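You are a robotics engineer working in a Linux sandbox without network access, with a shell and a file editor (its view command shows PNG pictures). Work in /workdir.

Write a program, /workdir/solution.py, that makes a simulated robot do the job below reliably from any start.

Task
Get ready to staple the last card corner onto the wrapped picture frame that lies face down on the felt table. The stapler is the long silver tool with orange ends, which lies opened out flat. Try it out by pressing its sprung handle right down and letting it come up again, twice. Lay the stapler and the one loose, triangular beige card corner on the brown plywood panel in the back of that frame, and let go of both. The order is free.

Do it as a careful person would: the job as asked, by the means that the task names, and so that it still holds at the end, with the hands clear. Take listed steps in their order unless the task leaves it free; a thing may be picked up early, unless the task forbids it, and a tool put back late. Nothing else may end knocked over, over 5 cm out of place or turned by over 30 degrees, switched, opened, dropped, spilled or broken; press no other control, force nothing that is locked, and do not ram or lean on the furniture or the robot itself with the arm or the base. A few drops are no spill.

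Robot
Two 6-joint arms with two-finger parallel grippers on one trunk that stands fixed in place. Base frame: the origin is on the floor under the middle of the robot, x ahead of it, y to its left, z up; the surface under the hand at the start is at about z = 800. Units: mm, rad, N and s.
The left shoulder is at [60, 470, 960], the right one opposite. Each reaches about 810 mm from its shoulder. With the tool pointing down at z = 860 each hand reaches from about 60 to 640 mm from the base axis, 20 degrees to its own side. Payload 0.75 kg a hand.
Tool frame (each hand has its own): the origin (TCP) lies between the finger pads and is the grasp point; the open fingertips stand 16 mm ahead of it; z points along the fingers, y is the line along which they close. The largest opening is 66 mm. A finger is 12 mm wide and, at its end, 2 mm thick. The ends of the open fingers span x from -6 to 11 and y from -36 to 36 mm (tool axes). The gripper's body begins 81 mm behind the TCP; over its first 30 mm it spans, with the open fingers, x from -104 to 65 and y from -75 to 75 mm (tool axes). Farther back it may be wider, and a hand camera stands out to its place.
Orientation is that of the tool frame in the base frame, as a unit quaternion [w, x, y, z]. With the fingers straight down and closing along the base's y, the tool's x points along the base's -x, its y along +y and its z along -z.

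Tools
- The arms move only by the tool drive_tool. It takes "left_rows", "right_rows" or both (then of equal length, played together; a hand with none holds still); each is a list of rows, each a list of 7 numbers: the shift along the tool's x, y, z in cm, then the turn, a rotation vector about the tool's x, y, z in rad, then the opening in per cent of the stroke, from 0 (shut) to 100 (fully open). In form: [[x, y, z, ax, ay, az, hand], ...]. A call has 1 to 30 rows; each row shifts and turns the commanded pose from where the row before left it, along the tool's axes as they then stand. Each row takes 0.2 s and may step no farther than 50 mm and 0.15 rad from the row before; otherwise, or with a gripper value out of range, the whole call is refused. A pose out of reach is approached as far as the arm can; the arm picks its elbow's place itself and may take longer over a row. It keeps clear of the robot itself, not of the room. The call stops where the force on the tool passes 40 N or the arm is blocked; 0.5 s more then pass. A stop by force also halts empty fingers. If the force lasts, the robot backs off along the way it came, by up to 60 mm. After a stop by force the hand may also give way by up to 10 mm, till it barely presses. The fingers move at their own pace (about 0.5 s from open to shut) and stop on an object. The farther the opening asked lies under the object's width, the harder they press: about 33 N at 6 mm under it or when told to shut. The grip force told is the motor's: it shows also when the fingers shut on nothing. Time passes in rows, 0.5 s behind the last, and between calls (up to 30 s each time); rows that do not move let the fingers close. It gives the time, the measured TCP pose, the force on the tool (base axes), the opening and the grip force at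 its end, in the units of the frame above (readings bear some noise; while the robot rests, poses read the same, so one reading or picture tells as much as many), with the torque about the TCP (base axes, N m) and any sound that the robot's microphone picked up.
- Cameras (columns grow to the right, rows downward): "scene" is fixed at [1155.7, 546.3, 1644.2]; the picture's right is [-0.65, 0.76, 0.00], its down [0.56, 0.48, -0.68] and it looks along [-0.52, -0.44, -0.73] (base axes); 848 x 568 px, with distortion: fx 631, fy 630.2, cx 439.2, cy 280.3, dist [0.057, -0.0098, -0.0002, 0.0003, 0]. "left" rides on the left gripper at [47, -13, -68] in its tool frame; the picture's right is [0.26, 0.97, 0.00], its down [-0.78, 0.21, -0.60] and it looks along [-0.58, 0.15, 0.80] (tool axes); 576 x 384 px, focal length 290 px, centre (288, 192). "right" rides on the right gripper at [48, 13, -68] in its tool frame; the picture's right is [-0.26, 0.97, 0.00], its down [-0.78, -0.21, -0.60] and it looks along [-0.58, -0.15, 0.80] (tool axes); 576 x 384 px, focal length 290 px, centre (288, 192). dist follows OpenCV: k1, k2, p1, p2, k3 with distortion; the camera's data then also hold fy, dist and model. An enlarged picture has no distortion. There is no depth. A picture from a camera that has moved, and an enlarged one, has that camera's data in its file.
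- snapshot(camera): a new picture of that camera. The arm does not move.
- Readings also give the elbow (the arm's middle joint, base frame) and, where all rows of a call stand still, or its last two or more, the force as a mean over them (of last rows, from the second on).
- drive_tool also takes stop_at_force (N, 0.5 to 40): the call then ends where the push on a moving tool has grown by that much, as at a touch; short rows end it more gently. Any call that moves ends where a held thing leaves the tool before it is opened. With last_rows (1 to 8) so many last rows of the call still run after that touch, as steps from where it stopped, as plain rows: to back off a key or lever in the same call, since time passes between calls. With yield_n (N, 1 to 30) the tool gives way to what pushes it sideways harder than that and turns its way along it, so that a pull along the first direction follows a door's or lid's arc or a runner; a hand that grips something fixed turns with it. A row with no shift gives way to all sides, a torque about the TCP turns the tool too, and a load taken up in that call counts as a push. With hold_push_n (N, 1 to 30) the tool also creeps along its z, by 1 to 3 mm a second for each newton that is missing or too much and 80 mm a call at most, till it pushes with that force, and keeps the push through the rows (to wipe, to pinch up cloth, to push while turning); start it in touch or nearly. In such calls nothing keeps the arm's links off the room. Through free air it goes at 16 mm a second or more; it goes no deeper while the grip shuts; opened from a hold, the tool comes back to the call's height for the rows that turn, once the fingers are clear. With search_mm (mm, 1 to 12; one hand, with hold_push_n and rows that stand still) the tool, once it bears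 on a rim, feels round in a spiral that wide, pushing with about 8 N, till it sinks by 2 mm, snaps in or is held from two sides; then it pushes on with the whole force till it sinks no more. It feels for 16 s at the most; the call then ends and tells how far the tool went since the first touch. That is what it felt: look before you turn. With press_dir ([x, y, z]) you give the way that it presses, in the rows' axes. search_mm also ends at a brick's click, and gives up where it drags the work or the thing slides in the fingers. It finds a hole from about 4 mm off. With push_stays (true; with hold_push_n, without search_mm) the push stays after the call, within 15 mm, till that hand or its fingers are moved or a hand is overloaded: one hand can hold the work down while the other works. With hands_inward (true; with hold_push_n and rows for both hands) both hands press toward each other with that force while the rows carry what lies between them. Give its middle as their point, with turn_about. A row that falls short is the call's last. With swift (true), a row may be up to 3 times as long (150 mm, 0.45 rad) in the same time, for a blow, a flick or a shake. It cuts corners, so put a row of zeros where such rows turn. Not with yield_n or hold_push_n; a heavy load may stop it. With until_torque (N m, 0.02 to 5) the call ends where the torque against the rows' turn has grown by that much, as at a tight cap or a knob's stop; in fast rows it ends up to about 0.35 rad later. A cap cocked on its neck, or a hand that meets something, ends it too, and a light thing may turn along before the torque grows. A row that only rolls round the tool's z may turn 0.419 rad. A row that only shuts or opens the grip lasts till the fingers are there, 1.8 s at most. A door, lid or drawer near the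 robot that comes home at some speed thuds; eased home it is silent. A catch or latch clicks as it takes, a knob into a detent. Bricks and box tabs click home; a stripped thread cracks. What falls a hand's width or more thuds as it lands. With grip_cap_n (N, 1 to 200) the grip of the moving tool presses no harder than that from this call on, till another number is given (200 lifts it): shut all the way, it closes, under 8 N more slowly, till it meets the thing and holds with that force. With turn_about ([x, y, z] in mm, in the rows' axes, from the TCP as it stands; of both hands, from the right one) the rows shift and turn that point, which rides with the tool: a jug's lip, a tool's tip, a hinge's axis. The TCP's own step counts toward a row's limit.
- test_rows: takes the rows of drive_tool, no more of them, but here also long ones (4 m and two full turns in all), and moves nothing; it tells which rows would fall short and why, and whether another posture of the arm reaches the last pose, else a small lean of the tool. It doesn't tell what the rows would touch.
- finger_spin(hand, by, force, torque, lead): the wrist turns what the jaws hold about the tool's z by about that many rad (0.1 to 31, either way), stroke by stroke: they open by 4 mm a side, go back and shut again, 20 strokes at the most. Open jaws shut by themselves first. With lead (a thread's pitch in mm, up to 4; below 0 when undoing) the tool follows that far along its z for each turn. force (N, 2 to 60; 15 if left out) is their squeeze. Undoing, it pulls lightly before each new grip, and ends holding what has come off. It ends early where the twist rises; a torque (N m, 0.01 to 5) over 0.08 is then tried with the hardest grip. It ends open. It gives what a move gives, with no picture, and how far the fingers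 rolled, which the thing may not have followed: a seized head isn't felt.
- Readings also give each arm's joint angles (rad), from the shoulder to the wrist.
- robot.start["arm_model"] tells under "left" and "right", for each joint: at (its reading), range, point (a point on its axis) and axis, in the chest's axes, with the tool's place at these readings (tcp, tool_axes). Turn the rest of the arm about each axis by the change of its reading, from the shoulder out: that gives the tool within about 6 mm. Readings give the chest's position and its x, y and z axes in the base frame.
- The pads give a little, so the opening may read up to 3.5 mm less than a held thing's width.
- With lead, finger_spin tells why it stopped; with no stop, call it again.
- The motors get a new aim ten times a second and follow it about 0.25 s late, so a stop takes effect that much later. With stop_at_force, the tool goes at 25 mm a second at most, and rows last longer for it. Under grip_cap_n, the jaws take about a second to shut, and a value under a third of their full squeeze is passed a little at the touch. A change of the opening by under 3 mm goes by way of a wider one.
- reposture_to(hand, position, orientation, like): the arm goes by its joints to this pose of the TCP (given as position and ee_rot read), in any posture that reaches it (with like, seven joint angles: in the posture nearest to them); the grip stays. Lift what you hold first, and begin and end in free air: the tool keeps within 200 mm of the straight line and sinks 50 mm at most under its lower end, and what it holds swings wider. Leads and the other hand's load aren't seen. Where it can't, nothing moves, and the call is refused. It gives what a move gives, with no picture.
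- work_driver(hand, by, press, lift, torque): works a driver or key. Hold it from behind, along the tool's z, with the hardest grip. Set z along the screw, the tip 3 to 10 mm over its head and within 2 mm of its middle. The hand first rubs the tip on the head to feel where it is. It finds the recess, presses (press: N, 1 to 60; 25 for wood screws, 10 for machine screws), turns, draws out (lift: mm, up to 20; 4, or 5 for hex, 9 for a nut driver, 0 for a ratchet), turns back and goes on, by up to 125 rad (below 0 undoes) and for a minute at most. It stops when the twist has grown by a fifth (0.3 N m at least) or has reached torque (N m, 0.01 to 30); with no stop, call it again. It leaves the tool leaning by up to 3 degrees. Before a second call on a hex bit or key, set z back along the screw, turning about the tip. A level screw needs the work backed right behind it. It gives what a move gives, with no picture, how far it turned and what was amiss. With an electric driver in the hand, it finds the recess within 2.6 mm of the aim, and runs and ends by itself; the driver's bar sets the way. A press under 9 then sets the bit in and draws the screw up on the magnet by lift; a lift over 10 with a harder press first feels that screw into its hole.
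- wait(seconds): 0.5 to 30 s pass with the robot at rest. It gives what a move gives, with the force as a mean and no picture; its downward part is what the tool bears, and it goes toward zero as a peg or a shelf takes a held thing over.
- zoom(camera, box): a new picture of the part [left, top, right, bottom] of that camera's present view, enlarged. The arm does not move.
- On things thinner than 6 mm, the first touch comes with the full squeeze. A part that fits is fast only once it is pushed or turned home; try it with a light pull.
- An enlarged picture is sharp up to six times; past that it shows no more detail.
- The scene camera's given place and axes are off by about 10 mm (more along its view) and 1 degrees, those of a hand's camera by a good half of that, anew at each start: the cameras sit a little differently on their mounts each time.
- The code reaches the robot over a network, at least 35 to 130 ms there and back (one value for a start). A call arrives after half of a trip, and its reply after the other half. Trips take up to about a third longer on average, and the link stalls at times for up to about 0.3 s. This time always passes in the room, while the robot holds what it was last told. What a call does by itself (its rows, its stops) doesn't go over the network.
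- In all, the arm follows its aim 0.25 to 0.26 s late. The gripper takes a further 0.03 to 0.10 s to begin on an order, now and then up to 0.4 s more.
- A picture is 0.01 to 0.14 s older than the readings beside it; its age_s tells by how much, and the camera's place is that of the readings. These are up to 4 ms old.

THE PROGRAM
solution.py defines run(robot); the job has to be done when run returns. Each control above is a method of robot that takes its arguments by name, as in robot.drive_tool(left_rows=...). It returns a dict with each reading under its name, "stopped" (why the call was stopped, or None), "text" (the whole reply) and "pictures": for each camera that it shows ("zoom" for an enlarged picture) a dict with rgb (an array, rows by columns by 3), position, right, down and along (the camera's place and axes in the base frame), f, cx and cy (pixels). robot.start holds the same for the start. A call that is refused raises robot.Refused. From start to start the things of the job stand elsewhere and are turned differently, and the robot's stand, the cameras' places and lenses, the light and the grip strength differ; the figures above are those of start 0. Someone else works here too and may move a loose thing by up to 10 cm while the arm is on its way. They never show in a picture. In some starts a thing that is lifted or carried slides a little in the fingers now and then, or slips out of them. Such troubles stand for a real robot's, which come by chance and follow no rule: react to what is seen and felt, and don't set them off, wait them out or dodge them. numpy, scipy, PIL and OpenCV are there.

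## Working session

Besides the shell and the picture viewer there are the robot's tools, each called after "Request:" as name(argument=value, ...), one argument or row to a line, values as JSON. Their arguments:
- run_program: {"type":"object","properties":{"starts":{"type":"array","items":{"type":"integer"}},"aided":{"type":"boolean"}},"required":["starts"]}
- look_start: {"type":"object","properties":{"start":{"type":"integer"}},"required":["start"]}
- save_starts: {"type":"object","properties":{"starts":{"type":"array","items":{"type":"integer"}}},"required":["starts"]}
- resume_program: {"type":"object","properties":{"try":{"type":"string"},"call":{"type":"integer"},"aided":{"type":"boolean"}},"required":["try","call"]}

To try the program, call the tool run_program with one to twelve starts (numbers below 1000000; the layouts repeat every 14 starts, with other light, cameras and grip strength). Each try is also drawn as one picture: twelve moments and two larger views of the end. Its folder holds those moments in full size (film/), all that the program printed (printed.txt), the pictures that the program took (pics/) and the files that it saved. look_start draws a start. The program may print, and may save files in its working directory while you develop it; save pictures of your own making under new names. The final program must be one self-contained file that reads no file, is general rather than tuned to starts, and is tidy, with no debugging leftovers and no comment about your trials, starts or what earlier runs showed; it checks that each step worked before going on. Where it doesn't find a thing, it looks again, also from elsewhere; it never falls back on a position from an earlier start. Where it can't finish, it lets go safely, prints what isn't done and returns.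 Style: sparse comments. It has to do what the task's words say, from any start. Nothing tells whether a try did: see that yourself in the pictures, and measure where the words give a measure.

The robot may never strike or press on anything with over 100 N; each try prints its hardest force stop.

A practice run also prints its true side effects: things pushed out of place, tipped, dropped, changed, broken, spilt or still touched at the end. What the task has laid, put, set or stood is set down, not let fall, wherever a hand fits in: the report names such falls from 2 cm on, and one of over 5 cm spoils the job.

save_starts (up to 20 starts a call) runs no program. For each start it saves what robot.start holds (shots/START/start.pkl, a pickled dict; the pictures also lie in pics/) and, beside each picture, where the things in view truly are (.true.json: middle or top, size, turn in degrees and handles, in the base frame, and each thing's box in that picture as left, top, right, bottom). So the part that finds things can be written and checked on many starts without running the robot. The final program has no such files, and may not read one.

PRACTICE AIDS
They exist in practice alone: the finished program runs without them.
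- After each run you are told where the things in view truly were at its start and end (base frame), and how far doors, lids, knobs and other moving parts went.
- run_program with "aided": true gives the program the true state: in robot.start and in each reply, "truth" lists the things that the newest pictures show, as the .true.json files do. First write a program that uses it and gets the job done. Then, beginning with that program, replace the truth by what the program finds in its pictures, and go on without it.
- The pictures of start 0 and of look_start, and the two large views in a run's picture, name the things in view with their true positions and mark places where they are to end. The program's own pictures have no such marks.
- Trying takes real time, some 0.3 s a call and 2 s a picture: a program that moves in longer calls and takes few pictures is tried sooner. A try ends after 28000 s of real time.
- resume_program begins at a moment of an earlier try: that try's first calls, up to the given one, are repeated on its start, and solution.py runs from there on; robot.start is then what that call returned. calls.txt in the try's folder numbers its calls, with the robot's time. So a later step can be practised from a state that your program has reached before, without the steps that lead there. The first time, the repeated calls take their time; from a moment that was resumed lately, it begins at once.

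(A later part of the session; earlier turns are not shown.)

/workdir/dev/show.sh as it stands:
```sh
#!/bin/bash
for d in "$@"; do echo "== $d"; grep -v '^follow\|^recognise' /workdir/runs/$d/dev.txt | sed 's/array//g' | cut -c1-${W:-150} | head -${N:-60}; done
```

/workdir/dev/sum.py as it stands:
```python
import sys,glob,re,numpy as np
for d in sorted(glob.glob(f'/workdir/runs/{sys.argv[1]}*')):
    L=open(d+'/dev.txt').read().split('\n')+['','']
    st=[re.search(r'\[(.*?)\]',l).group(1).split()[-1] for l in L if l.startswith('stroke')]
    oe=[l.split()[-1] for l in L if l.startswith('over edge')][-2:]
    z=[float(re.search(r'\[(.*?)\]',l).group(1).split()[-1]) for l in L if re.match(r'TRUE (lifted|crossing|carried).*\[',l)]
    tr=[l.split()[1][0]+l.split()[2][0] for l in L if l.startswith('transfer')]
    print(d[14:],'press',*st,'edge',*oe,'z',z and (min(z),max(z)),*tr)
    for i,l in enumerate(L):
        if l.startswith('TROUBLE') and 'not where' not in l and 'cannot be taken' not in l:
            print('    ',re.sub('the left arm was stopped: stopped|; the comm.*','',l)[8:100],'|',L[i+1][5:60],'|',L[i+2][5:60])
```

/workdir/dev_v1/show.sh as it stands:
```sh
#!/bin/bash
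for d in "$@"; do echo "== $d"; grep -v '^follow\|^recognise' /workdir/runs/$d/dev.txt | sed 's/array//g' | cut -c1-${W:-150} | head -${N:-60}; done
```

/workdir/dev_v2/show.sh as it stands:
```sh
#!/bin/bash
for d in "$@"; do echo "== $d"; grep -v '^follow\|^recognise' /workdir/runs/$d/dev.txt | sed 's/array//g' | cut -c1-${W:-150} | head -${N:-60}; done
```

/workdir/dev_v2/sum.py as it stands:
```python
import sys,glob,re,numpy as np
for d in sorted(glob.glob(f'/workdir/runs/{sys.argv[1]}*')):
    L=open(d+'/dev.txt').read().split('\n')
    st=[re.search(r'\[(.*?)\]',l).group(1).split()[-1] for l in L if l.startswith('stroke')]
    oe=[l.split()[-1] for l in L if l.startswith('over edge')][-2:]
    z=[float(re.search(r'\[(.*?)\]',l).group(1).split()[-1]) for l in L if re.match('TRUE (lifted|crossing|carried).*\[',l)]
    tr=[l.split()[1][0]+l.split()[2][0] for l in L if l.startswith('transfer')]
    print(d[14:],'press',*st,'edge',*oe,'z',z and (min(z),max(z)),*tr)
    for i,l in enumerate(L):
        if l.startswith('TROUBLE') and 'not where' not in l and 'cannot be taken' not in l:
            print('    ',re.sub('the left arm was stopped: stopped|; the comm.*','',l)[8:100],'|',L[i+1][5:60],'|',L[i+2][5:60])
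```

Request:
run_program(
  starts=[100,101,102,103,104,105,106,107],
)

```text
start 100: the program ran to its end; ended at 255 s after 121 calls; force stops 0; side effects: none; picture: runs/020_start100/film.png
truly, at the start (base frame, mm): stapler handle middle [446.0, 52.0, 822.0], turned to -0.0 degrees (shut 0.0, open 8.0); stapler middle [447.0, 71.0, 805.0], turned -93.0 degrees; frame back top [860.0, 285.0, 821.0], turned -73.0 degrees; card corner middle [380.0, 96.0, 813.0], turned 172.0 degrees; stapler base middle [452.0, 166.0, 802.0], turned to 0.0 degrees (shut 170.0, open 0.0); screwdriver shaft middle [578.0, 190.0, 811.0], turned 3.0 degrees; screwdriver middle [579.0, 136.0, 812.0], turned 3.0 degrees; cardboard strip middle [549.0, -165.0, 801.0], turned -90.0 degrees
truly, at the end (base frame, mm): stapler handle middle [717.0, 330.0, 843.0], turned to -0.0 degrees (shut 0.0, open 8.0); stapler middle [735.0, 334.0, 826.0], turned -167.0 degrees; frame back top [860.0, 285.0, 821.0], turned -73.0 degrees; card corner middle [734.0, 273.0, 835.0], turned 16.0 degrees; hanging cord middle [522.0, -367.0, 802.0]; wood screw middle [596.0, -448.0, 806.0], turned 25.0 degrees; wood screw middle [602.0, -427.0, 806.0], turned -50.0 degrees; screw tin middle [608.0, -442.0, 807.0], turned -90.0 degrees; picture hanger middle [591.0, -357.0, 807.0], turned -15.0 degrees; wood screw middle [613.0, -430.0, 806.0], turned 102.0 degrees; picture hanger middle [580.0, -299.0, 807.0], turned 30.0 degrees; screwdriver shaft middle [578.0, 190.0, 811.0], turned 3.0 degrees; cardboard strip middle [549.0, -165.0, 801.0], turned -90.0 degrees
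truly, parts that move: stapler handle turns from 0 (shut) to 8 (open) degrees: -0 at the start, -0 to 8 on the way, -0 at the end; stapler base turns from 170 (shut) to 0 (open) degrees: 0 at the start, 0 to 0.3 on the way, -0 at the end

start 101: the program ran to its end; ended at 183 s after 94 calls; force stops 0; side effects: none; picture: runs/020_start101/film.png
truly, at the start (base frame, mm): stapler handle middle [408.0, 92.0, 822.0], turned to -0.0 degrees (shut 0.0, open 8.0); stapler middle [422.0, 80.0, 805.0], turned 137.0 degrees; frame back top [860.0, 285.0, 821.0], turned -73.0 degrees; card corner middle [312.0, 29.0, 813.0], turned 170.0 degrees; stapler base middle [491.0, 14.0, 802.0], turned to 0.0 degrees (shut 170.0, open 0.0); screwdriver shaft middle [578.0, 190.0, 811.0], turned 3.0 degrees; screwdriver middle [579.0, 136.0, 812.0], turned 3.0 degrees; cardboard strip middle [549.0, -165.0, 801.0], turned -90.0 degrees
truly, at the end (base frame, mm): stapler handle middle [716.0, 334.0, 843.0], turned to -0.0 degrees (shut 0.0, open 8.0); stapler middle [734.0, 339.0, 826.0], turned -163.0 degrees; frame back top [860.0, 285.0, 821.0], turned -73.0 degrees; card corner middle [743.0, 267.0, 835.0], turned 18.0 degrees; hanging cord middle [522.0, -367.0, 802.0]; wood screw middle [596.0, -448.0, 806.0], turned 25.0 degrees; wood screw middle [602.0, -427.0, 806.0], turned -50.0 degrees; screw tin middle [608.0, -442.0, 807.0], turned -90.0 degrees; picture hanger middle [591.0, -357.0, 807.0], turned -15.0 degrees; wood screw middle [613.0, -430.0, 806.0], turned 102.0 degrees; wood screw middle [620.0, -460.0, 806.0], turned -179.0 degrees; picture hanger middle [580.0, -299.0, 807.0], turned 30.0 degrees; screwdriver shaft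 middle [578.0, 190.0, 811.0], turned 3.0 degrees; cardboard strip middle [549.0, -165.0, 801.0], turned -90.0 degrees
truly, parts that move: stapler handle turns from 0 (shut) to 8 (open) degrees: -0 at the start, -0 to 8 on the way, -0 at the end; stapler base turns from 170 (shut) to 0 (open) degrees: 0 at the start, 0 to 0.2 on the way, -0 at the end

start 102: the program ran to its end; ended at 152 s after 80 calls; force stops 0; side effects: none; picture: runs/020_start102/film.png
truly, at the start (base frame, mm): stapler handle middle [401.0, -45.0, 822.0], turned to -0.0 degrees (shut 0.0, open 8.0); stapler middle [419.0, -41.0, 805.0], turned -168.0 degrees; frame back top [860.0, 285.0, 821.0], turned -73.0 degrees; card corner middle [267.0, -26.0, 813.0], turned -177.0 degrees; stapler base middle [512.0, -22.0, 802.0], turned to 0.0 degrees (shut 170.0, open 0.0); cardboard strip middle [549.0, -165.0, 801.0], turned -90.0 degrees; picture hanger middle [580.0, -299.0, 807.0], turned 30.0 degrees; hanging cord middle [522.0, -367.0, 802.0]; screwdriver middle [579.0, 136.0, 812.0], turned 3.0 degrees; screwdriver shaft middle [578.0, 190.0, 811.0], turned 3.0 degrees; picture hanger middle [591.0, -357.0, 807.0], turned -15.0 degrees
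truly, at the end (base frame, mm): stapler handle middle [717.0, 332.0, 843.0], turned to -0.0 degrees (shut 0.0, open 8.0); stapler middle [735.0, 338.0, 826.0], turned -163.0 degrees; frame back top [860.0, 285.0, 821.0], turned -73.0 degrees; card corner middle [734.0, 251.0, 835.0], turned -147.0 degrees; hanging cord middle [522.0, -367.0, 802.0]; wood screw middle [596.0, -448.0, 806.0], turned 25.0 degrees; wood screw middle [602.0, -427.0, 806.0], turned -50.0 degrees; screw tin middle [608.0, -442.0, 807.0], turned -90.0 degrees; picture hanger middle [591.0, -357.0, 807.0], turned -15.0 degrees; wood screw middle [613.0, -430.0, 806.0], turned 102.0 degrees; picture hanger middle [580.0, -299.0, 807.0], turned 30.0 degrees; screwdriver shaft middle [578.0, 190.0, 811.0], turned 3.0 degrees; cardboard strip middle [549.0, -165.0, 801.0], turned -90.0 degrees
truly, parts that move: stapler handle turns from 0 (shut) to 8 (open) degrees: -0 at the start, -0 to 8 on the way, -0 at the end; stapler base turns from 170 (shut) to 0 (open) degrees: 0 at the start, 0 to 0.6 on the way, -0 at the end

start 103: the program ran to its end; ended at 302 s after 141 calls; force stops 0; side effects: none; picture: runs/020_start103/film.png
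truly, at the start (base frame, mm): stapler handle middle [382.0, 24.0, 822.0], turned to -0.0 degrees (shut 0.0, open 8.0); stapler middle [382.0, 43.0, 805.0], turned -92.0 degrees; frame back top [860.0, 335.0, 821.0], turned -73.0 degrees; card corner middle [297.0, 186.0, 813.0], turned -44.0 degrees; stapler base middle [386.0, 138.0, 802.0], turned to 0.0 degrees (shut 170.0, open 0.0); screwdriver shaft middle [578.0, 240.0, 811.0], turned 3.0 degrees; cardboard strip middle [549.0, -115.0, 801.0], turned -90.0 degrees; screwdriver middle [579.0, 186.0, 812.0], turned 3.0 degrees
truly, at the end (base frame, mm): stapler handle middle [728.0, 378.0, 843.0], turned to -0.0 degrees (shut 0.0, open 8.0); stapler middle [746.0, 383.0, 826.0], turned -165.0 degrees; frame back top [860.0, 335.0, 821.0], turned -73.0 degrees; card corner middle [753.0, 303.0, 835.0], turned 12.0 degrees; hanging cord middle [522.0, -317.0, 802.0]; wood screw middle [596.0, -398.0, 806.0], turned 25.0 degrees; wood screw middle [602.0, -377.0, 806.0], turned -50.0 degrees; screw tin middle [608.0, -392.0, 807.0], turned -90.0 degrees; wood screw middle [613.0, -380.0, 806.0], turned 102.0 degrees; picture hanger middle [591.0, -307.0, 807.0], turned -15.0 degrees; screwdriver shaft middle [578.0, 240.0, 811.0], turned 3.0 degrees; picture hanger middle [580.0, -249.0, 807.0], turned 30.0 degrees; screwdriver middle [579.0, 186.0, 812.0], turned 3.0 degrees
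truly, parts that move: stapler handle turns from 0 (shut) to 8 (open) degrees: -0 at the start, -0 to 8 on the way, -0 at the end; stapler base turns from 170 (shut) to 0 (open) degrees: 0 at the start, 0 to 0.5 on the way, 0 at the end
Looking again, since the left arm was stopped: stopped in row 10 (left hand): the held thing left the tool; the commanded pose is now the measured one.
Looking again, since the left arm was stopped: stopped in row 10 (left hand): the held thing left the tool; the commanded pose is now the measured one.
Looking again, since the left arm was stopped: stopped in row 10 (left hand): the held thing left the tool; the commanded pose is now the measured one.

start 104: the program ran to its end; ended at 239 s after 116 calls; force stops 0; side effects: none; picture: runs/020_start104/film.png
truly, at the start (base frame, mm): stapler handle middle [503.0, -53.0, 822.0], turned to -0.0 degrees (shut 0.0, open 8.0); stapler middle [486.0, -44.0, 805.0], turned -26.0 degrees; frame back top [860.0, 285.0, 821.0], turned -73.0 degrees; card corner middle [269.0, 199.0, 813.0], turned 1.0 degrees; stapler base middle [400.0, -2.0, 802.0], turned to 0.0 degrees (shut 170.0, open 0.0); cardboard strip middle [549.0, -165.0, 801.0], turned -90.0 degrees; screwdriver shaft middle [578.0, 190.0, 811.0], turned 3.0 degrees; screwdriver middle [579.0, 136.0, 812.0], turned 3.0 degrees
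truly, at the end (base frame, mm): stapler handle middle [715.0, 335.0, 843.0], turned to -0.0 degrees (shut 0.0, open 8.0); stapler middle [733.0, 340.0, 826.0], turned -163.0 degrees; frame back top [860.0, 285.0, 821.0], turned -73.0 degrees; card corner middle [745.0, 267.0, 835.0], turned 17.0 degrees; hanging cord middle [522.0, -367.0, 802.0]; wood screw middle [596.0, -448.0, 806.0], turned 25.0 degrees; wood screw middle [602.0, -427.0, 806.0], turned -50.0 degrees; screw tin middle [608.0, -442.0, 807.0], turned -90.0 degrees; picture hanger middle [591.0, -357.0, 807.0], turned -15.0 degrees; wood screw middle [613.0, -430.0, 806.0], turned 102.0 degrees; picture hanger middle [580.0, -299.0, 807.0], turned 30.0 degrees; screwdriver shaft middle [578.0, 190.0, 811.0], turned 3.0 degrees; cardboard strip middle [549.0, -165.0, 801.0], turned -90.0 degrees
truly, parts that move: stapler handle turns from 0 (shut) to 8 (open) degrees: -0 at the start, -0 to 8 on the way, -0 at the end; stapler base turns from 170 (shut) to 0 (open) degrees: 0 at the start, 0 to 0.3 on the way, -0 at the end

start 105: the program ran to its end; ended at 239 s after 118 calls; force stops 0; side effects: none; picture: runs/020_start105/film.png
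truly, at the start (base frame, mm): stapler handle middle [481.0, -29.0, 822.0], turned to -0.0 degrees (shut 0.0, open 8.0); stapler middle [465.0, -19.0, 805.0], turned -32.0 degrees; frame back top [860.0, 285.0, 821.0], turned -73.0 degrees; card corner middle [339.0, -34.0, 813.0], turned -44.0 degrees; stapler base middle [384.0, 32.0, 802.0], turned to 0.0 degrees (shut 170.0, open 0.0); cardboard strip middle [549.0, -165.0, 801.0], turned -90.0 degrees; picture hanger middle [580.0, -299.0, 807.0], turned 30.0 degrees; hanging cord middle [522.0, -367.0, 802.0]; screwdriver shaft middle [578.0, 190.0, 811.0], turned 3.0 degrees; screwdriver middle [579.0, 136.0, 812.0], turned 3.0 degrees; picture hanger middle [591.0, -357.0, 807.0], turned -15.0 degrees
truly, at the end (base frame, mm): stapler handle middle [713.0, 340.0, 843.0], turned to -0.0 degrees (shut 0.0, open 8.0); stapler middle [731.0, 345.0, 826.0], turned -163.0 degrees; frame back top [860.0, 285.0, 821.0], turned -73.0 degrees; card corner middle [745.0, 272.0, 835.0], turned 16.0 degrees; hanging cord middle [522.0, -367.0, 802.0]; wood screw middle [596.0, -448.0, 806.0], turned 25.0 degrees; wood screw middle [602.0, -427.0, 806.0], turned -50.0 degrees; screw tin middle [608.0, -442.0, 807.0], turned -90.0 degrees; picture hanger middle [591.0, -357.0, 807.0], turned -15.0 degrees; wood screw middle [613.0, -430.0, 806.0], turned 102.0 degrees; screwdriver shaft middle [578.0, 190.0, 811.0], turned 3.0 degrees; cardboard strip middle [549.0, -165.0, 801.0], turned -90.0 degrees
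truly, parts that move: stapler handle turns from 0 (shut) to 8 (open) degrees: -0 at the start, -0 to 8 on the way, -0 at the end; stapler base turns from 170 (shut) to 0 (open) degrees: 0 at the start, 0 to 0.7 on the way, -0 at the end
Looking again, since the left arm was stopped: stopped in row 11 (left hand): the held thing left the tool; the commanded pose is now the measured one.

start 106: the program ran to its end; ended at 199 s after 96 calls; force stops 0; side effects: none; picture: runs/020_start106/film.png
truly, at the start (base frame, mm): stapler handle middle [436.0, 73.0, 822.0], turned to -0.0 degrees (shut 0.0, open 8.0); stapler middle [445.0, 90.0, 805.0], turned -117.0 degrees; frame back top [860.0, 285.0, 821.0], turned -73.0 degrees; card corner middle [353.0, -35.0, 813.0], turned -120.0 degrees; stapler base middle [487.0, 176.0, 802.0], turned to 0.0 degrees (shut 170.0, open 0.0); screwdriver shaft middle [578.0, 190.0, 811.0], turned 3.0 degrees; screwdriver middle [579.0, 136.0, 812.0], turned 3.0 degrees; cardboard strip middle [549.0, -165.0, 801.0], turned -90.0 degrees
truly, at the end (base frame, mm): stapler handle middle [718.0, 331.0, 843.0], turned to -0.0 degrees (shut 0.0, open 8.0); stapler middle [736.0, 336.0, 826.0], turned -163.0 degrees; frame back top [860.0, 285.0, 821.0], turned -73.0 degrees; card corner middle [742.0, 243.0, 835.0], turned -152.0 degrees; hanging cord middle [522.0, -367.0, 802.0]; wood screw middle [596.0, -448.0, 806.0], turned 25.0 degrees; wood screw middle [602.0, -427.0, 806.0], turned -50.0 degrees; screw tin middle [608.0, -442.0, 807.0], turned -90.0 degrees; picture hanger middle [591.0, -357.0, 807.0], turned -15.0 degrees; wood screw middle [613.0, -430.0, 806.0], turned 102.0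 degrees; wood screw middle [620.0, -460.0, 806.0], turned -179.0 degrees; picture hanger middle [580.0, -299.0, 807.0], turned 30.0 degrees; screwdriver shaft middle [578.0, 190.0, 811.0], turned 3.0 degrees; cardboard strip middle [549.0, -165.0, 801.0], turned -90.0 degrees
truly, parts that move: stapler handle turns from 0 (shut) to 8 (open) degrees: -0 at the start, -0 to 8 on the way, -0 at the end; stapler base turns from 170 (shut) to 0 (open) degrees: 0 at the start, 0 to 0.2 on the way, -0 at the end

start 107: the program ran to its end; ended at 456 s after 221 calls; force stops 0; side effects: none; picture: runs/020_start107/film.png
truly, at the start (base frame, mm): stapler handle middle [454.0, 118.0, 822.0], turned to -0.0 degrees (shut 0.0, open 8.0); stapler middle [445.0, 102.0, 805.0], turned 61.0 degrees; frame back top [860.0, 285.0, 821.0], turned -73.0 degrees; card corner middle [320.0, 47.0, 813.0], turned 45.0 degrees; stapler base middle [398.0, 19.0, 802.0], turned to 0.0 degrees (shut 170.0, open 0.0); cardboard strip middle [549.0, -165.0, 801.0], turned -90.0 degrees; screwdriver shaft middle [578.0, 190.0, 811.0], turned 3.0 degrees; screwdriver middle [579.0, 136.0, 812.0], turned 3.0 degrees; picture hanger middle [580.0, -299.0, 807.0], turned 30.0 degrees; hanging cord middle [522.0, -367.0, 802.0]; picture hanger middle [591.0, -357.0, 807.0], turned -15.0 degrees; cardboard strip middle [720.0, -93.0, 801.0], turned -90.0 degrees
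truly, at the end (base frame, mm): stapler handle middle [706.0, 323.0, 843.0], turned to -0.0 degrees (shut 0.0, open 8.0); stapler middle [724.0, 328.0, 826.0], turned -165.0 degrees; frame back top [860.0, 285.0, 821.0], turned -73.0 degrees; card corner middle [774.0, 385.0, 835.0], turned 89.0 degrees; hanging cord middle [522.0, -367.0, 802.0]; wood screw middle [596.0, -448.0, 806.0], turned 25.0 degrees; wood screw middle [602.0, -427.0, 806.0], turned -50.0 degrees; screw tin middle [608.0, -442.0, 807.0], turned -90.0 degrees; picture hanger middle [591.0, -357.0, 807.0], turned -15.0 degrees; wood screw middle [613.0, -430.0, 806.0], turned 102.0 degrees; wood screw middle [620.0, -460.0, 806.0], turned -179.0 degrees; picture hanger middle [580.0, -299.0, 807.0], turned 30.0 degrees; screwdriver shaft middle [578.0, 190.0, 811.0], turned 3.0 degrees; cardboard strip middle [549.0, -165.0, 801.0], turned -90.0 degrees
truly, parts that move: stapler handle turns from 0 (shut) to 8 (open) degrees: -0 at the start, -0 to 8 on the way, -0 at the end; stapler base turns from 170 (shut) to 0 (open) degrees: 0 at the start, 0 to 0.2 on the way, -0 at the end
Looking again, since the stapler is not where it was.
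Looking again, since the stapler cannot be taken as things lie.
Looking again, since the card corner is nowhere to be seen.
Looking again, since the card corner is nowhere to be seen.
Looking again, since the card corner cannot be taken as things lie.
Looking again, since the card corner cannot be taken as things lie.
Looking again, since the card corner cannot be taken as things lie.
Looking again, since the card corner cannot be taken as things lie.
Looking again, since the card corner cannot be taken as things lie.
Looking again, since the card corner cannot be taken as things lie.
Looking again, since the card corner cannot be taken as things lie.
Looking again, since the card corner cannot be taken as things lie.
Looking again, since the card corner cannot be taken as things lie.
Looking again, since the card corner cannot be taken as things lie.
Looking again, since the card corner cannot be taken as things lie.
Not done: the card corner was not seen lying on the panel.
```

```bash
cd /workdir && sed -i "s/read().split('\\\\n')/read().split('\\\\n')+['','']/" dev/sum.py; python3 dev/sum.py 020 | cut -c1-160
```

```text
020_start100 press 6.9 6.7 edge 368.66 -8.68 z [] ls ls lc lc
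020_start101 press 10.7 11.2 edge 443.7 -19.21 z [] ls lc lc
020_start102 press 10.7 10.8 edge 511.14 -0.41 z [] ls lc
020_start103 press 11.4 10.8 edge 455.37 -23.63 z [] ls ls lc ls ls ls
      in row 10 (left hand): the held thing left the tool | w [ 0. -1. -1.] [-1.1 6.3 -4.9] [-0.6 0.7 1.9] | w [-1. -1. 1.] [ 0.6 4. -6.6] [-1.3 1.4 -0.1]
      in row 10 (left hand): the held thing left the tool | w [ 0. -1. -1.] [-0.3 -4.4 4.9] [ 0.2 -0.6 -0.9] | w [-1. -1. 1.] [4.7 0.8 4.1] [-0.4 -1.9 1.4]
      in row 10 (left hand): the held thing left the tool | w [ 0. -1. -1.] [-0.4 -1.4 0.9] [ 0.2 -0.9 -0.3] | w [-1. -1. 1.] [-0.8 -3.5 5.9] [ 0.9 -0.4 -0. ]
020_start104 press 10.1 10.3 edge 407.62 -23.47 z [] ls ls lc lc
020_start105 press 7.6 7.9 edge 460.88 -20.81 z [] ls ls ls lc
      in row 11 (left hand): the held thing left the tool | w [ 0. -1. -1.] [-1.8 -6. 5.4] [ 1. 0.2 -1.7] | w [-1. 1. -1.] [ 0.6 3.2 -3.3] [-0.7 0.6 0.8]
020_start106 press 8.5 8.6 edge 449.04 -4.29 z [] ls ls lc
020_start107 press 7.9 8.1 edge 23.52 23.58 z [] lc rs ls
     the card corner is nowhere to be seen | nise card corner 0.44 0 [ 803. -431. 800.] -1 | nise card corner 0.34 0 [ 748. -407. 800.] 177
     the card corner is nowhere to be seen | w [-1. 1. -1.] [-0.2 5.9 -6.5] [-1.2 1.3 0.6] | nise stapler 0.61 0 [495. 78. 800.] 42
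```

```bash
cd /workdir && python3 dev/sum.py 020 | head -60 && N=80 dev/show.sh 020_start107 | cut -c1-200 | head -100
```

```text
020_start100 press 6.9 6.7 edge 368.66 -8.68 z [] ls ls lc lc
020_start101 press 10.7 11.2 edge 443.7 -19.21 z [] ls lc lc
020_start102 press 10.7 10.8 edge 511.14 -0.41 z [] ls lc
020_start103 press 11.4 10.8 edge 455.37 -23.63 z [] ls ls lc ls ls ls
      in row 10 (left hand): the held thing left the tool | w [ 0. -1. -1.] [-1.1 6.3 -4.9] [-0.6 0.7 1.9] | w [-1. -1. 1.] [ 0.6 4. -6.6] [-1.3 1.4 -0.1]
      in row 10 (left hand): the held thing left the tool | w [ 0. -1. -1.] [-0.3 -4.4 4.9] [ 0.2 -0.6 -0.9] | w [-1. -1. 1.] [4.7 0.8 4.1] [-0.4 -1.9 1.4]
      in row 10 (left hand): the held thing left the tool | w [ 0. -1. -1.] [-0.4 -1.4 0.9] [ 0.2 -0.9 -0.3] | w [-1. -1. 1.] [-0.8 -3.5 5.9] [ 0.9 -0.4 -0. ]
020_start104 press 10.1 10.3 edge 407.62 -23.47 z [] ls ls lc lc
020_start105 press 7.6 7.9 edge 460.88 -20.81 z [] ls ls ls lc
      in row 11 (left hand): the held thing left the tool | w [ 0. -1. -1.] [-1.8 -6. 5.4] [ 1. 0.2 -1.7] | w [-1. 1. -1.] [ 0.6 3.2 -3.3] [-0.7 0.6 0.8]
020_start106 press 8.5 8.6 edge 449.04 -4.29 z [] ls ls lc
020_start107 press 7.9 8.1 edge 23.52 23.58 z [] lc rs ls
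     the card corner is nowhere to be seen | nise card corner 0.44 0 [ 803. -431. 800.] -1 | nise card corner 0.34 0 [ 748. -407. 800.] 177
     the card corner is nowhere to be seen | w [-1. 1. -1.] [-0.2 5.9 -6.5] [-1.2 1.3 0.6] | nise stapler 0.61 0 [495. 78. 800.] 42
== 020_start107
scene panel 0.92 [842.8 286.9 824.4] 17.83
calib 1.0 [-3.8 1. 16.1]
panel 1.0 0.82 [857. 268.9 821.5] 13.0
panel found [859.6 287.4 824.7] 17.83 [ 0.3 -0.3 0.5 -0.8 -1.2 -4.7]
inspect left stapler [431.1 70. 801.4] 61.44 0.0
confirm stapler 0.41 0.44 [ 0.5 -1.2 0.1]
confirm stapler 0.05 0.04 [3.4 2.8 0. ]
TROUBLE the stapler is not where it was
inspect left stapler [493.8 76.8 800.5] 43.62 0.0
inspect left stapler [494.6 77.3 799.8] 43.15 0.0
confirm stapler 0.34 0.75 [-0.7 -0.1 -0.2]
confirm stapler 0.34 0.74 [ 0.1 -0.3 -0. ]
stroke 8.48 [7.7 7.9] [-17.4 14.2 15.5] [ 2.2 2.9 -7.9]
confirm stapler 0.37 0.75 [ 0.7 0.3 -0. ]
stroke 10.67 [8. 8.1] [-0.6 0.6 18. ] [ 1.7 2.6 -8.1]
confirm stapler 0.35 0.72 [ 0.6 -0. -0. ]
inspect left stapler [495.4 77.9 799.7] 42.38 0.0
over edge 337.83
TROUBLE the stapler cannot be taken as things lie
inspect left card corner [322.3 51.7 804.5] -179.04 0.0
over edge 457.95
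inspect left card corner [321.9 51. 802.5] -178.95 0.0
transfer left card corner [ 0. 20.5 21.5] 39.0 to [742.8 275.1 824.7] 152.14 29
confirm card corner 0.76 0.74 [-0.9 0.8 -2.3]
down [-0.1 0.4 -1.1] [ 2.7 -7.2 -1.4]
gripped card corner 39.4 [ 0.1 -0.4 -1.5]
in hand 0.93 0.94 39.4
in hand 0.87 1.22 39.1
lower 842.82 855.5 1.38 [-16.1 4. 0.5]
lower 842.66 855.5 0.16 [-9. 1.7 0.5]
calib 0.44 [-4.3 6.5 24.7]
calib 0.83 [ 3.2 1.9 -2.7]
panel 0.96 0.74 [846.9 299.1 828.6] 19.86
TROUBLE the card corner is nowhere to be seen
TROUBLE the card corner is nowhere to be seen
inspect left stapler [495.5 78.1 799.9] 42.32 0.0
over edge 337.7
inspect right stapler [489.9 76.4 800.7] 41.85 0.0
transfer right stapler [10. 0. 21.5] 45.0 to [478.5 71.7 800. ] 76.0 15
confirm stapler 0.37 0.67 [-0.2 1.7 0.4]
down [ 0.2 -1. -3. ] [ 7.4 10.9 -1.8]
gripped stapler 15.4 [ 0. -1.3 -0.6]
in hand 0.76 1.27 15.4
lower 821.89 834.5 0.22 [-13.9 -13.8 0.9]
lower 821.68 834.5 0.21 [-6.7 -7.3 1.2]
inspect left stapler [488.5 73.2 800.8] 75.71 0.0
over edge 314.63
inspect left stapler [488.4 72.4 803. ] 76.02 0.0
transfer left stapler [35. 0. 21.5] 39.0 to [767.3 355.4 824.7] -162.86 32
confirm stapler 0.54 0.68 [ 0.4 -1.6 -2.4]
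down [-0.5 -0.1 -2.6] [ 9.7 -4.8 -2.3]
gripped stapler 15.4 [-0.1 -0.6 -0.1]
in hand 0.43 0.12 15.4
in hand 0.6 0.54 15.4
lower 846.02 855.5 5.36 [-18.6 5.5 -1. ]
lower 843.44 855.5 2.59 [-25.6 9.3 0.7]
lower 841.36 855.5 2.08 [-5.6 1.6 1.9]
inspect left stapler [762. 340.6 824. ] -164.69 0.0
over edge -1.08
inspect left card corner [765.3 391.6 828.3] -136.15 0.0
over edge 26.35
TROUBLE the card corner cannot be taken as things lie
inspect left card corner [765.7 391.2 828.3] -136.24 0.0
over edge 25.82
TROUBLE the card corner cannot be taken as things lie
inspect left card corner [765. 391.2 828.4] -135.85 0.0
over edge 26.26
TROUBLE the card corner cannot be taken as things lie
inspect left card corner [771.8 390.3 824.3] -135.39 0.0
over edge 23.62
TROUBLE the card corner cannot be taken as things lie
inspect left card corner [771.4 389.9 824.4] -134.91 0.0
over edge 23.59
TROUBLE the card corner cannot be taken as things lie
inspect left card corner [764.9 391.7 828.7] -135.99 0.0
over edge 26.76
TROUBLE the card corner cannot be taken as things lie
inspect left card corner [765.8 391.5 828.1] -136.7 0.0
over edge 25.81
TROUBLE the card corner cannot be taken as things lie
```

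```bash
cd /workdir && wc -l dev/p*.py && cat dev/p5_*.py
```

```text
  136 dev/p0_head.py
  107 dev/p1_shapes.py
  175 dev/p2_vision.py
  106 dev/p3_find.py
  266 dev/p4_arm.py
  147 dev/p5_plan.py
  440 dev/p6_job.py
 1377 total


# ---------------------------------------------------------------- planning

GRIP_HEIGHT = 21.5                    # of the TCP over a thing's underside
CARRY_Z = TABLE_Z + 42 + GRIP_HEIGHT  # of the TCP: low, yet clear of all that lies on the table
LONG_LEAN = 39 * DEG                  # gives the reach that the panel needs


class Thing:
    def __init__(self, name, forms, guess, rating, squeeze):
        self.name, self.forms, self.guess, self.rating, self.squeeze = name, forms, guess, rating, squeeze
        self.form, self.pose, self.trail = forms[0], None, []
        self.laid, self.setbacks = False, 0

    @property
    def solid(self):
        return self.pose.apply(self.form.solid)

    @property
    def middle(self):
        return self.pose.apply(self.form.middle)

    @property
    def opening(self):
        return min(self.form.width + 26, Arm.STROKE)


def before(tool):
    """Where the hand stands before it closes in on a grasp."""
    return tool.shifted(42 * UP - 45 * ahead(heading_of(tool.axes)))


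def grasp_at(hold, lean):
    x, y, heading = hold
    return Pose([x, y, GRIP_HEIGHT], tool_axes(heading, lean))


def grasps(arm, thing, pose, leans, obstacles):
    """The grasps, in the thing's frame, that the arm can take with the thing at this pose, best first."""
    hand = hand_points(thing.opening)
    for hold, lean in itertools.product(thing.form.holds, leans):
        grasp = grasp_at(hold, lean)
        tool = pose @ grasp
        if tool.axes[2, 2] < -0.7 and all(arm.can_take(p, 2) for p in (tool, before(tool), tool.shifted(42 * UP))):
            swept = np.vstack([tool.apply(hand) + s * (before(tool).origin - tool.origin) for s in (0, 0.3, 0.6)])
            ground = tool.origin[2] - GRIP_HEIGHT
            if all(clearance(swept, solid) > 2 for solid in obstacles if solid[:, 2].max() > ground + 10):
                yield grasp


def can_carry(arm, start, goal):
    return all(arm.can_take(pose) for pose in arm.path(start, goal))


def panel_place(arm, form, grasp, panel, neighbours):
    """Where a thing fits on the panel, the first one near its edges so that room is left: (value, pose)."""
    is_first = all(clearance(solid, panel.apply(PANEL)) > 20 for solid in neighbours)
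    ticks = [np.arange(-half, half, 3) for half in PANEL_HALF]
    spots = panel.apply(np.stack(np.meshgrid(*ticks, [0.0]), -1).reshape(-1, 3))
    bulk = np.vstack([form.foot, grasp.apply(hand_points(form.width + 14))])
    best = (-np.inf, None)
    for heading in arm.outward(panel.origin) + np.arange(-50, 51, 5) * DEG:
        place = lying(0, 0, 0, heading - heading_of(grasp.axes))
        tool = arm.within_reach((place.shifted(panel.origin) @ grasp).at_height(CARRY_Z))
        wrists = arm.wrist(arm.as_read(tool)) + (spots + (place @ grasp).origin - tool.origin) * [1, 1, 0]
        near = spots[np.linalg.norm(wrists, axis=1) < arm.reach - 1, None]
        if len(near):
            inside = (PANEL_HALF - np.abs(panel.local(near + place.apply(form.foot))[..., :2])).min(-1)
            margin = np.minimum(inside.min(-1), 10 if is_first else 22)
            for solid in neighbours:
                margin = np.minimum(margin, 2 * clearance(near + place.apply(bulk), solid))
            value = margin - inside.mean(-1) / 20
            if value.max() > best[0]:
                best = (value.max(), place.shifted(near[value.argmax(), 0]))
    return best


def delivery(arm, thing, panel, obstacles, neighbours):
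    """The (grasp, place) that takes the thing straight onto the panel, or None."""
    options = []
    for grasp in grasps(arm, thing, thing.pose, [LONG_LEAN], obstacles):
        value, place = panel_place(arm, thing.form, grasp, panel, neighbours)
        if value > -2 and can_carry(arm, *((pose @ grasp).at_height(CARRY_Z) for pose in (thing.pose, place))):
            options.append((value - 2 * len(options), grasp, place))
    return max(options, key=first)[1:] if options else None


def staging(arm, taker, thing, obstacles, clutter):
    """The (grasp, place) by which an arm lays the thing ready on the bare table for the taker, or None."""
    form, options = thing.form, []
    ready = grasp_at(form.holds[0], LONG_LEAN)
    for radius, angle, swing in itertools.product(range(440, 621, 20), range(-60, 1, 4), range(-60, 61, 20)):
        centre = taker.shoulder + radius * ahead(angle * DEG)
        place = lying(*centre[:2], TABLE_Z, (angle + swing + 180) * DEG) @ lying(*-form.middle[:2], 0, 0)
        foot = place.apply(form.foot)
        room = min(clutter.room_at(foot), *(clearance(foot, solid) for solid in obstacles))
        if within_work(foot - [90, 0, 0]).all() and room > 15:
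            if taker.can_take(place @ ready, 25) and taker.wrist_angles(place @ ready)[1] > 0.33:
                effort = np.linalg.norm((centre - thing.middle)[:2]) + 60 * abs(wrap(place.yaw - thing.pose.yaw))
                options.append((effort - 10 * min(room, 45), place))
    holds = grasps(arm, thing, thing.pose, np.array([10, 22, 0, 35, 45]) * DEG, obstacles)
    moves = [(effort + 6 * rank, grasp, place) for rank, grasp in enumerate(holds) for effort, place in options]
    for _, grasp, place in sorted(moves, key=first):
        start, goal = ((pose @ grasp).at_height(CARRY_Z) for pose in (thing.pose, place))
        if arm.can_take(place @ grasp, 5) and arm.can_take(goal, 5) and can_carry(arm, start, goal):
            if any(grasps(taker, thing, place, [LONG_LEAN], obstacles)):
                return grasp, place
    return None


def carrying(arm, thing, grasp, place, obstacles, clutter):
    """Tool poses that carry the thing to its place, round what stands high and over as little as may be."""
    start, goal = ((pose @ grasp).at_height(CARRY_Z) for pose in (thing.pose, place))
    foot, direct = grasp.local(thing.form.foot), arm.path(start, goal, 20)
    bulk = np.vstack([foot, hand_points(thing.form.width)])
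    detours = [[direct[int(share * len(direct))].shifted(110 * ahead(angle * DEG))]
               for share in (0.15, 0.5) for angle in range(0, 360, 60)]
    entries = [[goal.shifted(-distance * ahead(heading_of(goal.axes) + angle * DEG))]
               for distance in (120, 240) for angle in (-40, 0, 40)]
    routes = [arm.route(start, [*detour, *entry, goal], 20) for detour in [[], *detours] for entry in [[], *entries]]

    def is_near_high(poses, distance):
        return any(clearance(np.vstack([pose.apply(bulk) for pose in poses]), solid) < distance
                   for solid in obstacles if solid[:, 2].max() > TABLE_Z + 36)

    def hits(route):
        return is_near_high(route[:-3] + route[:1], 10)

    def cost(route):
        under = np.array([pose.apply(foot) for pose in route]) * [1, 1, 0]
        room = np.min([clutter.room_at(under), *(clearance(under, solid) for solid in obstacles)], 0)
        off_table = ~within_work(under - [70, 0, 0]).all(1)
        return len(route) / 4 + ramp(room, 25, 0).sum() + 9 * off_table.sum() + 100 * hits(route)

    route = next((route for route in sorted(routes, key=cost) if all(map(arm.can_take, route))), direct)
    return [pose.shifted(28 * UP * is_near_high([pose], 60)) for pose in route] if hits(route) else route


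def pressing(arm, stapler):
    """The tool's axes for pressing the stapler's cap, or None if it is out of reach."""
    cap = stapler.apply(CAP_TOP)
    for lean in np.arange(0, 31, 3) * DEG:
        axes = tool_axes(arm.outward(cap), lean)
        if arm.can_take(Pose(cap + 30 * UP - axes @ FINGERTIP, axes), 10):
            return axes
    return None
```

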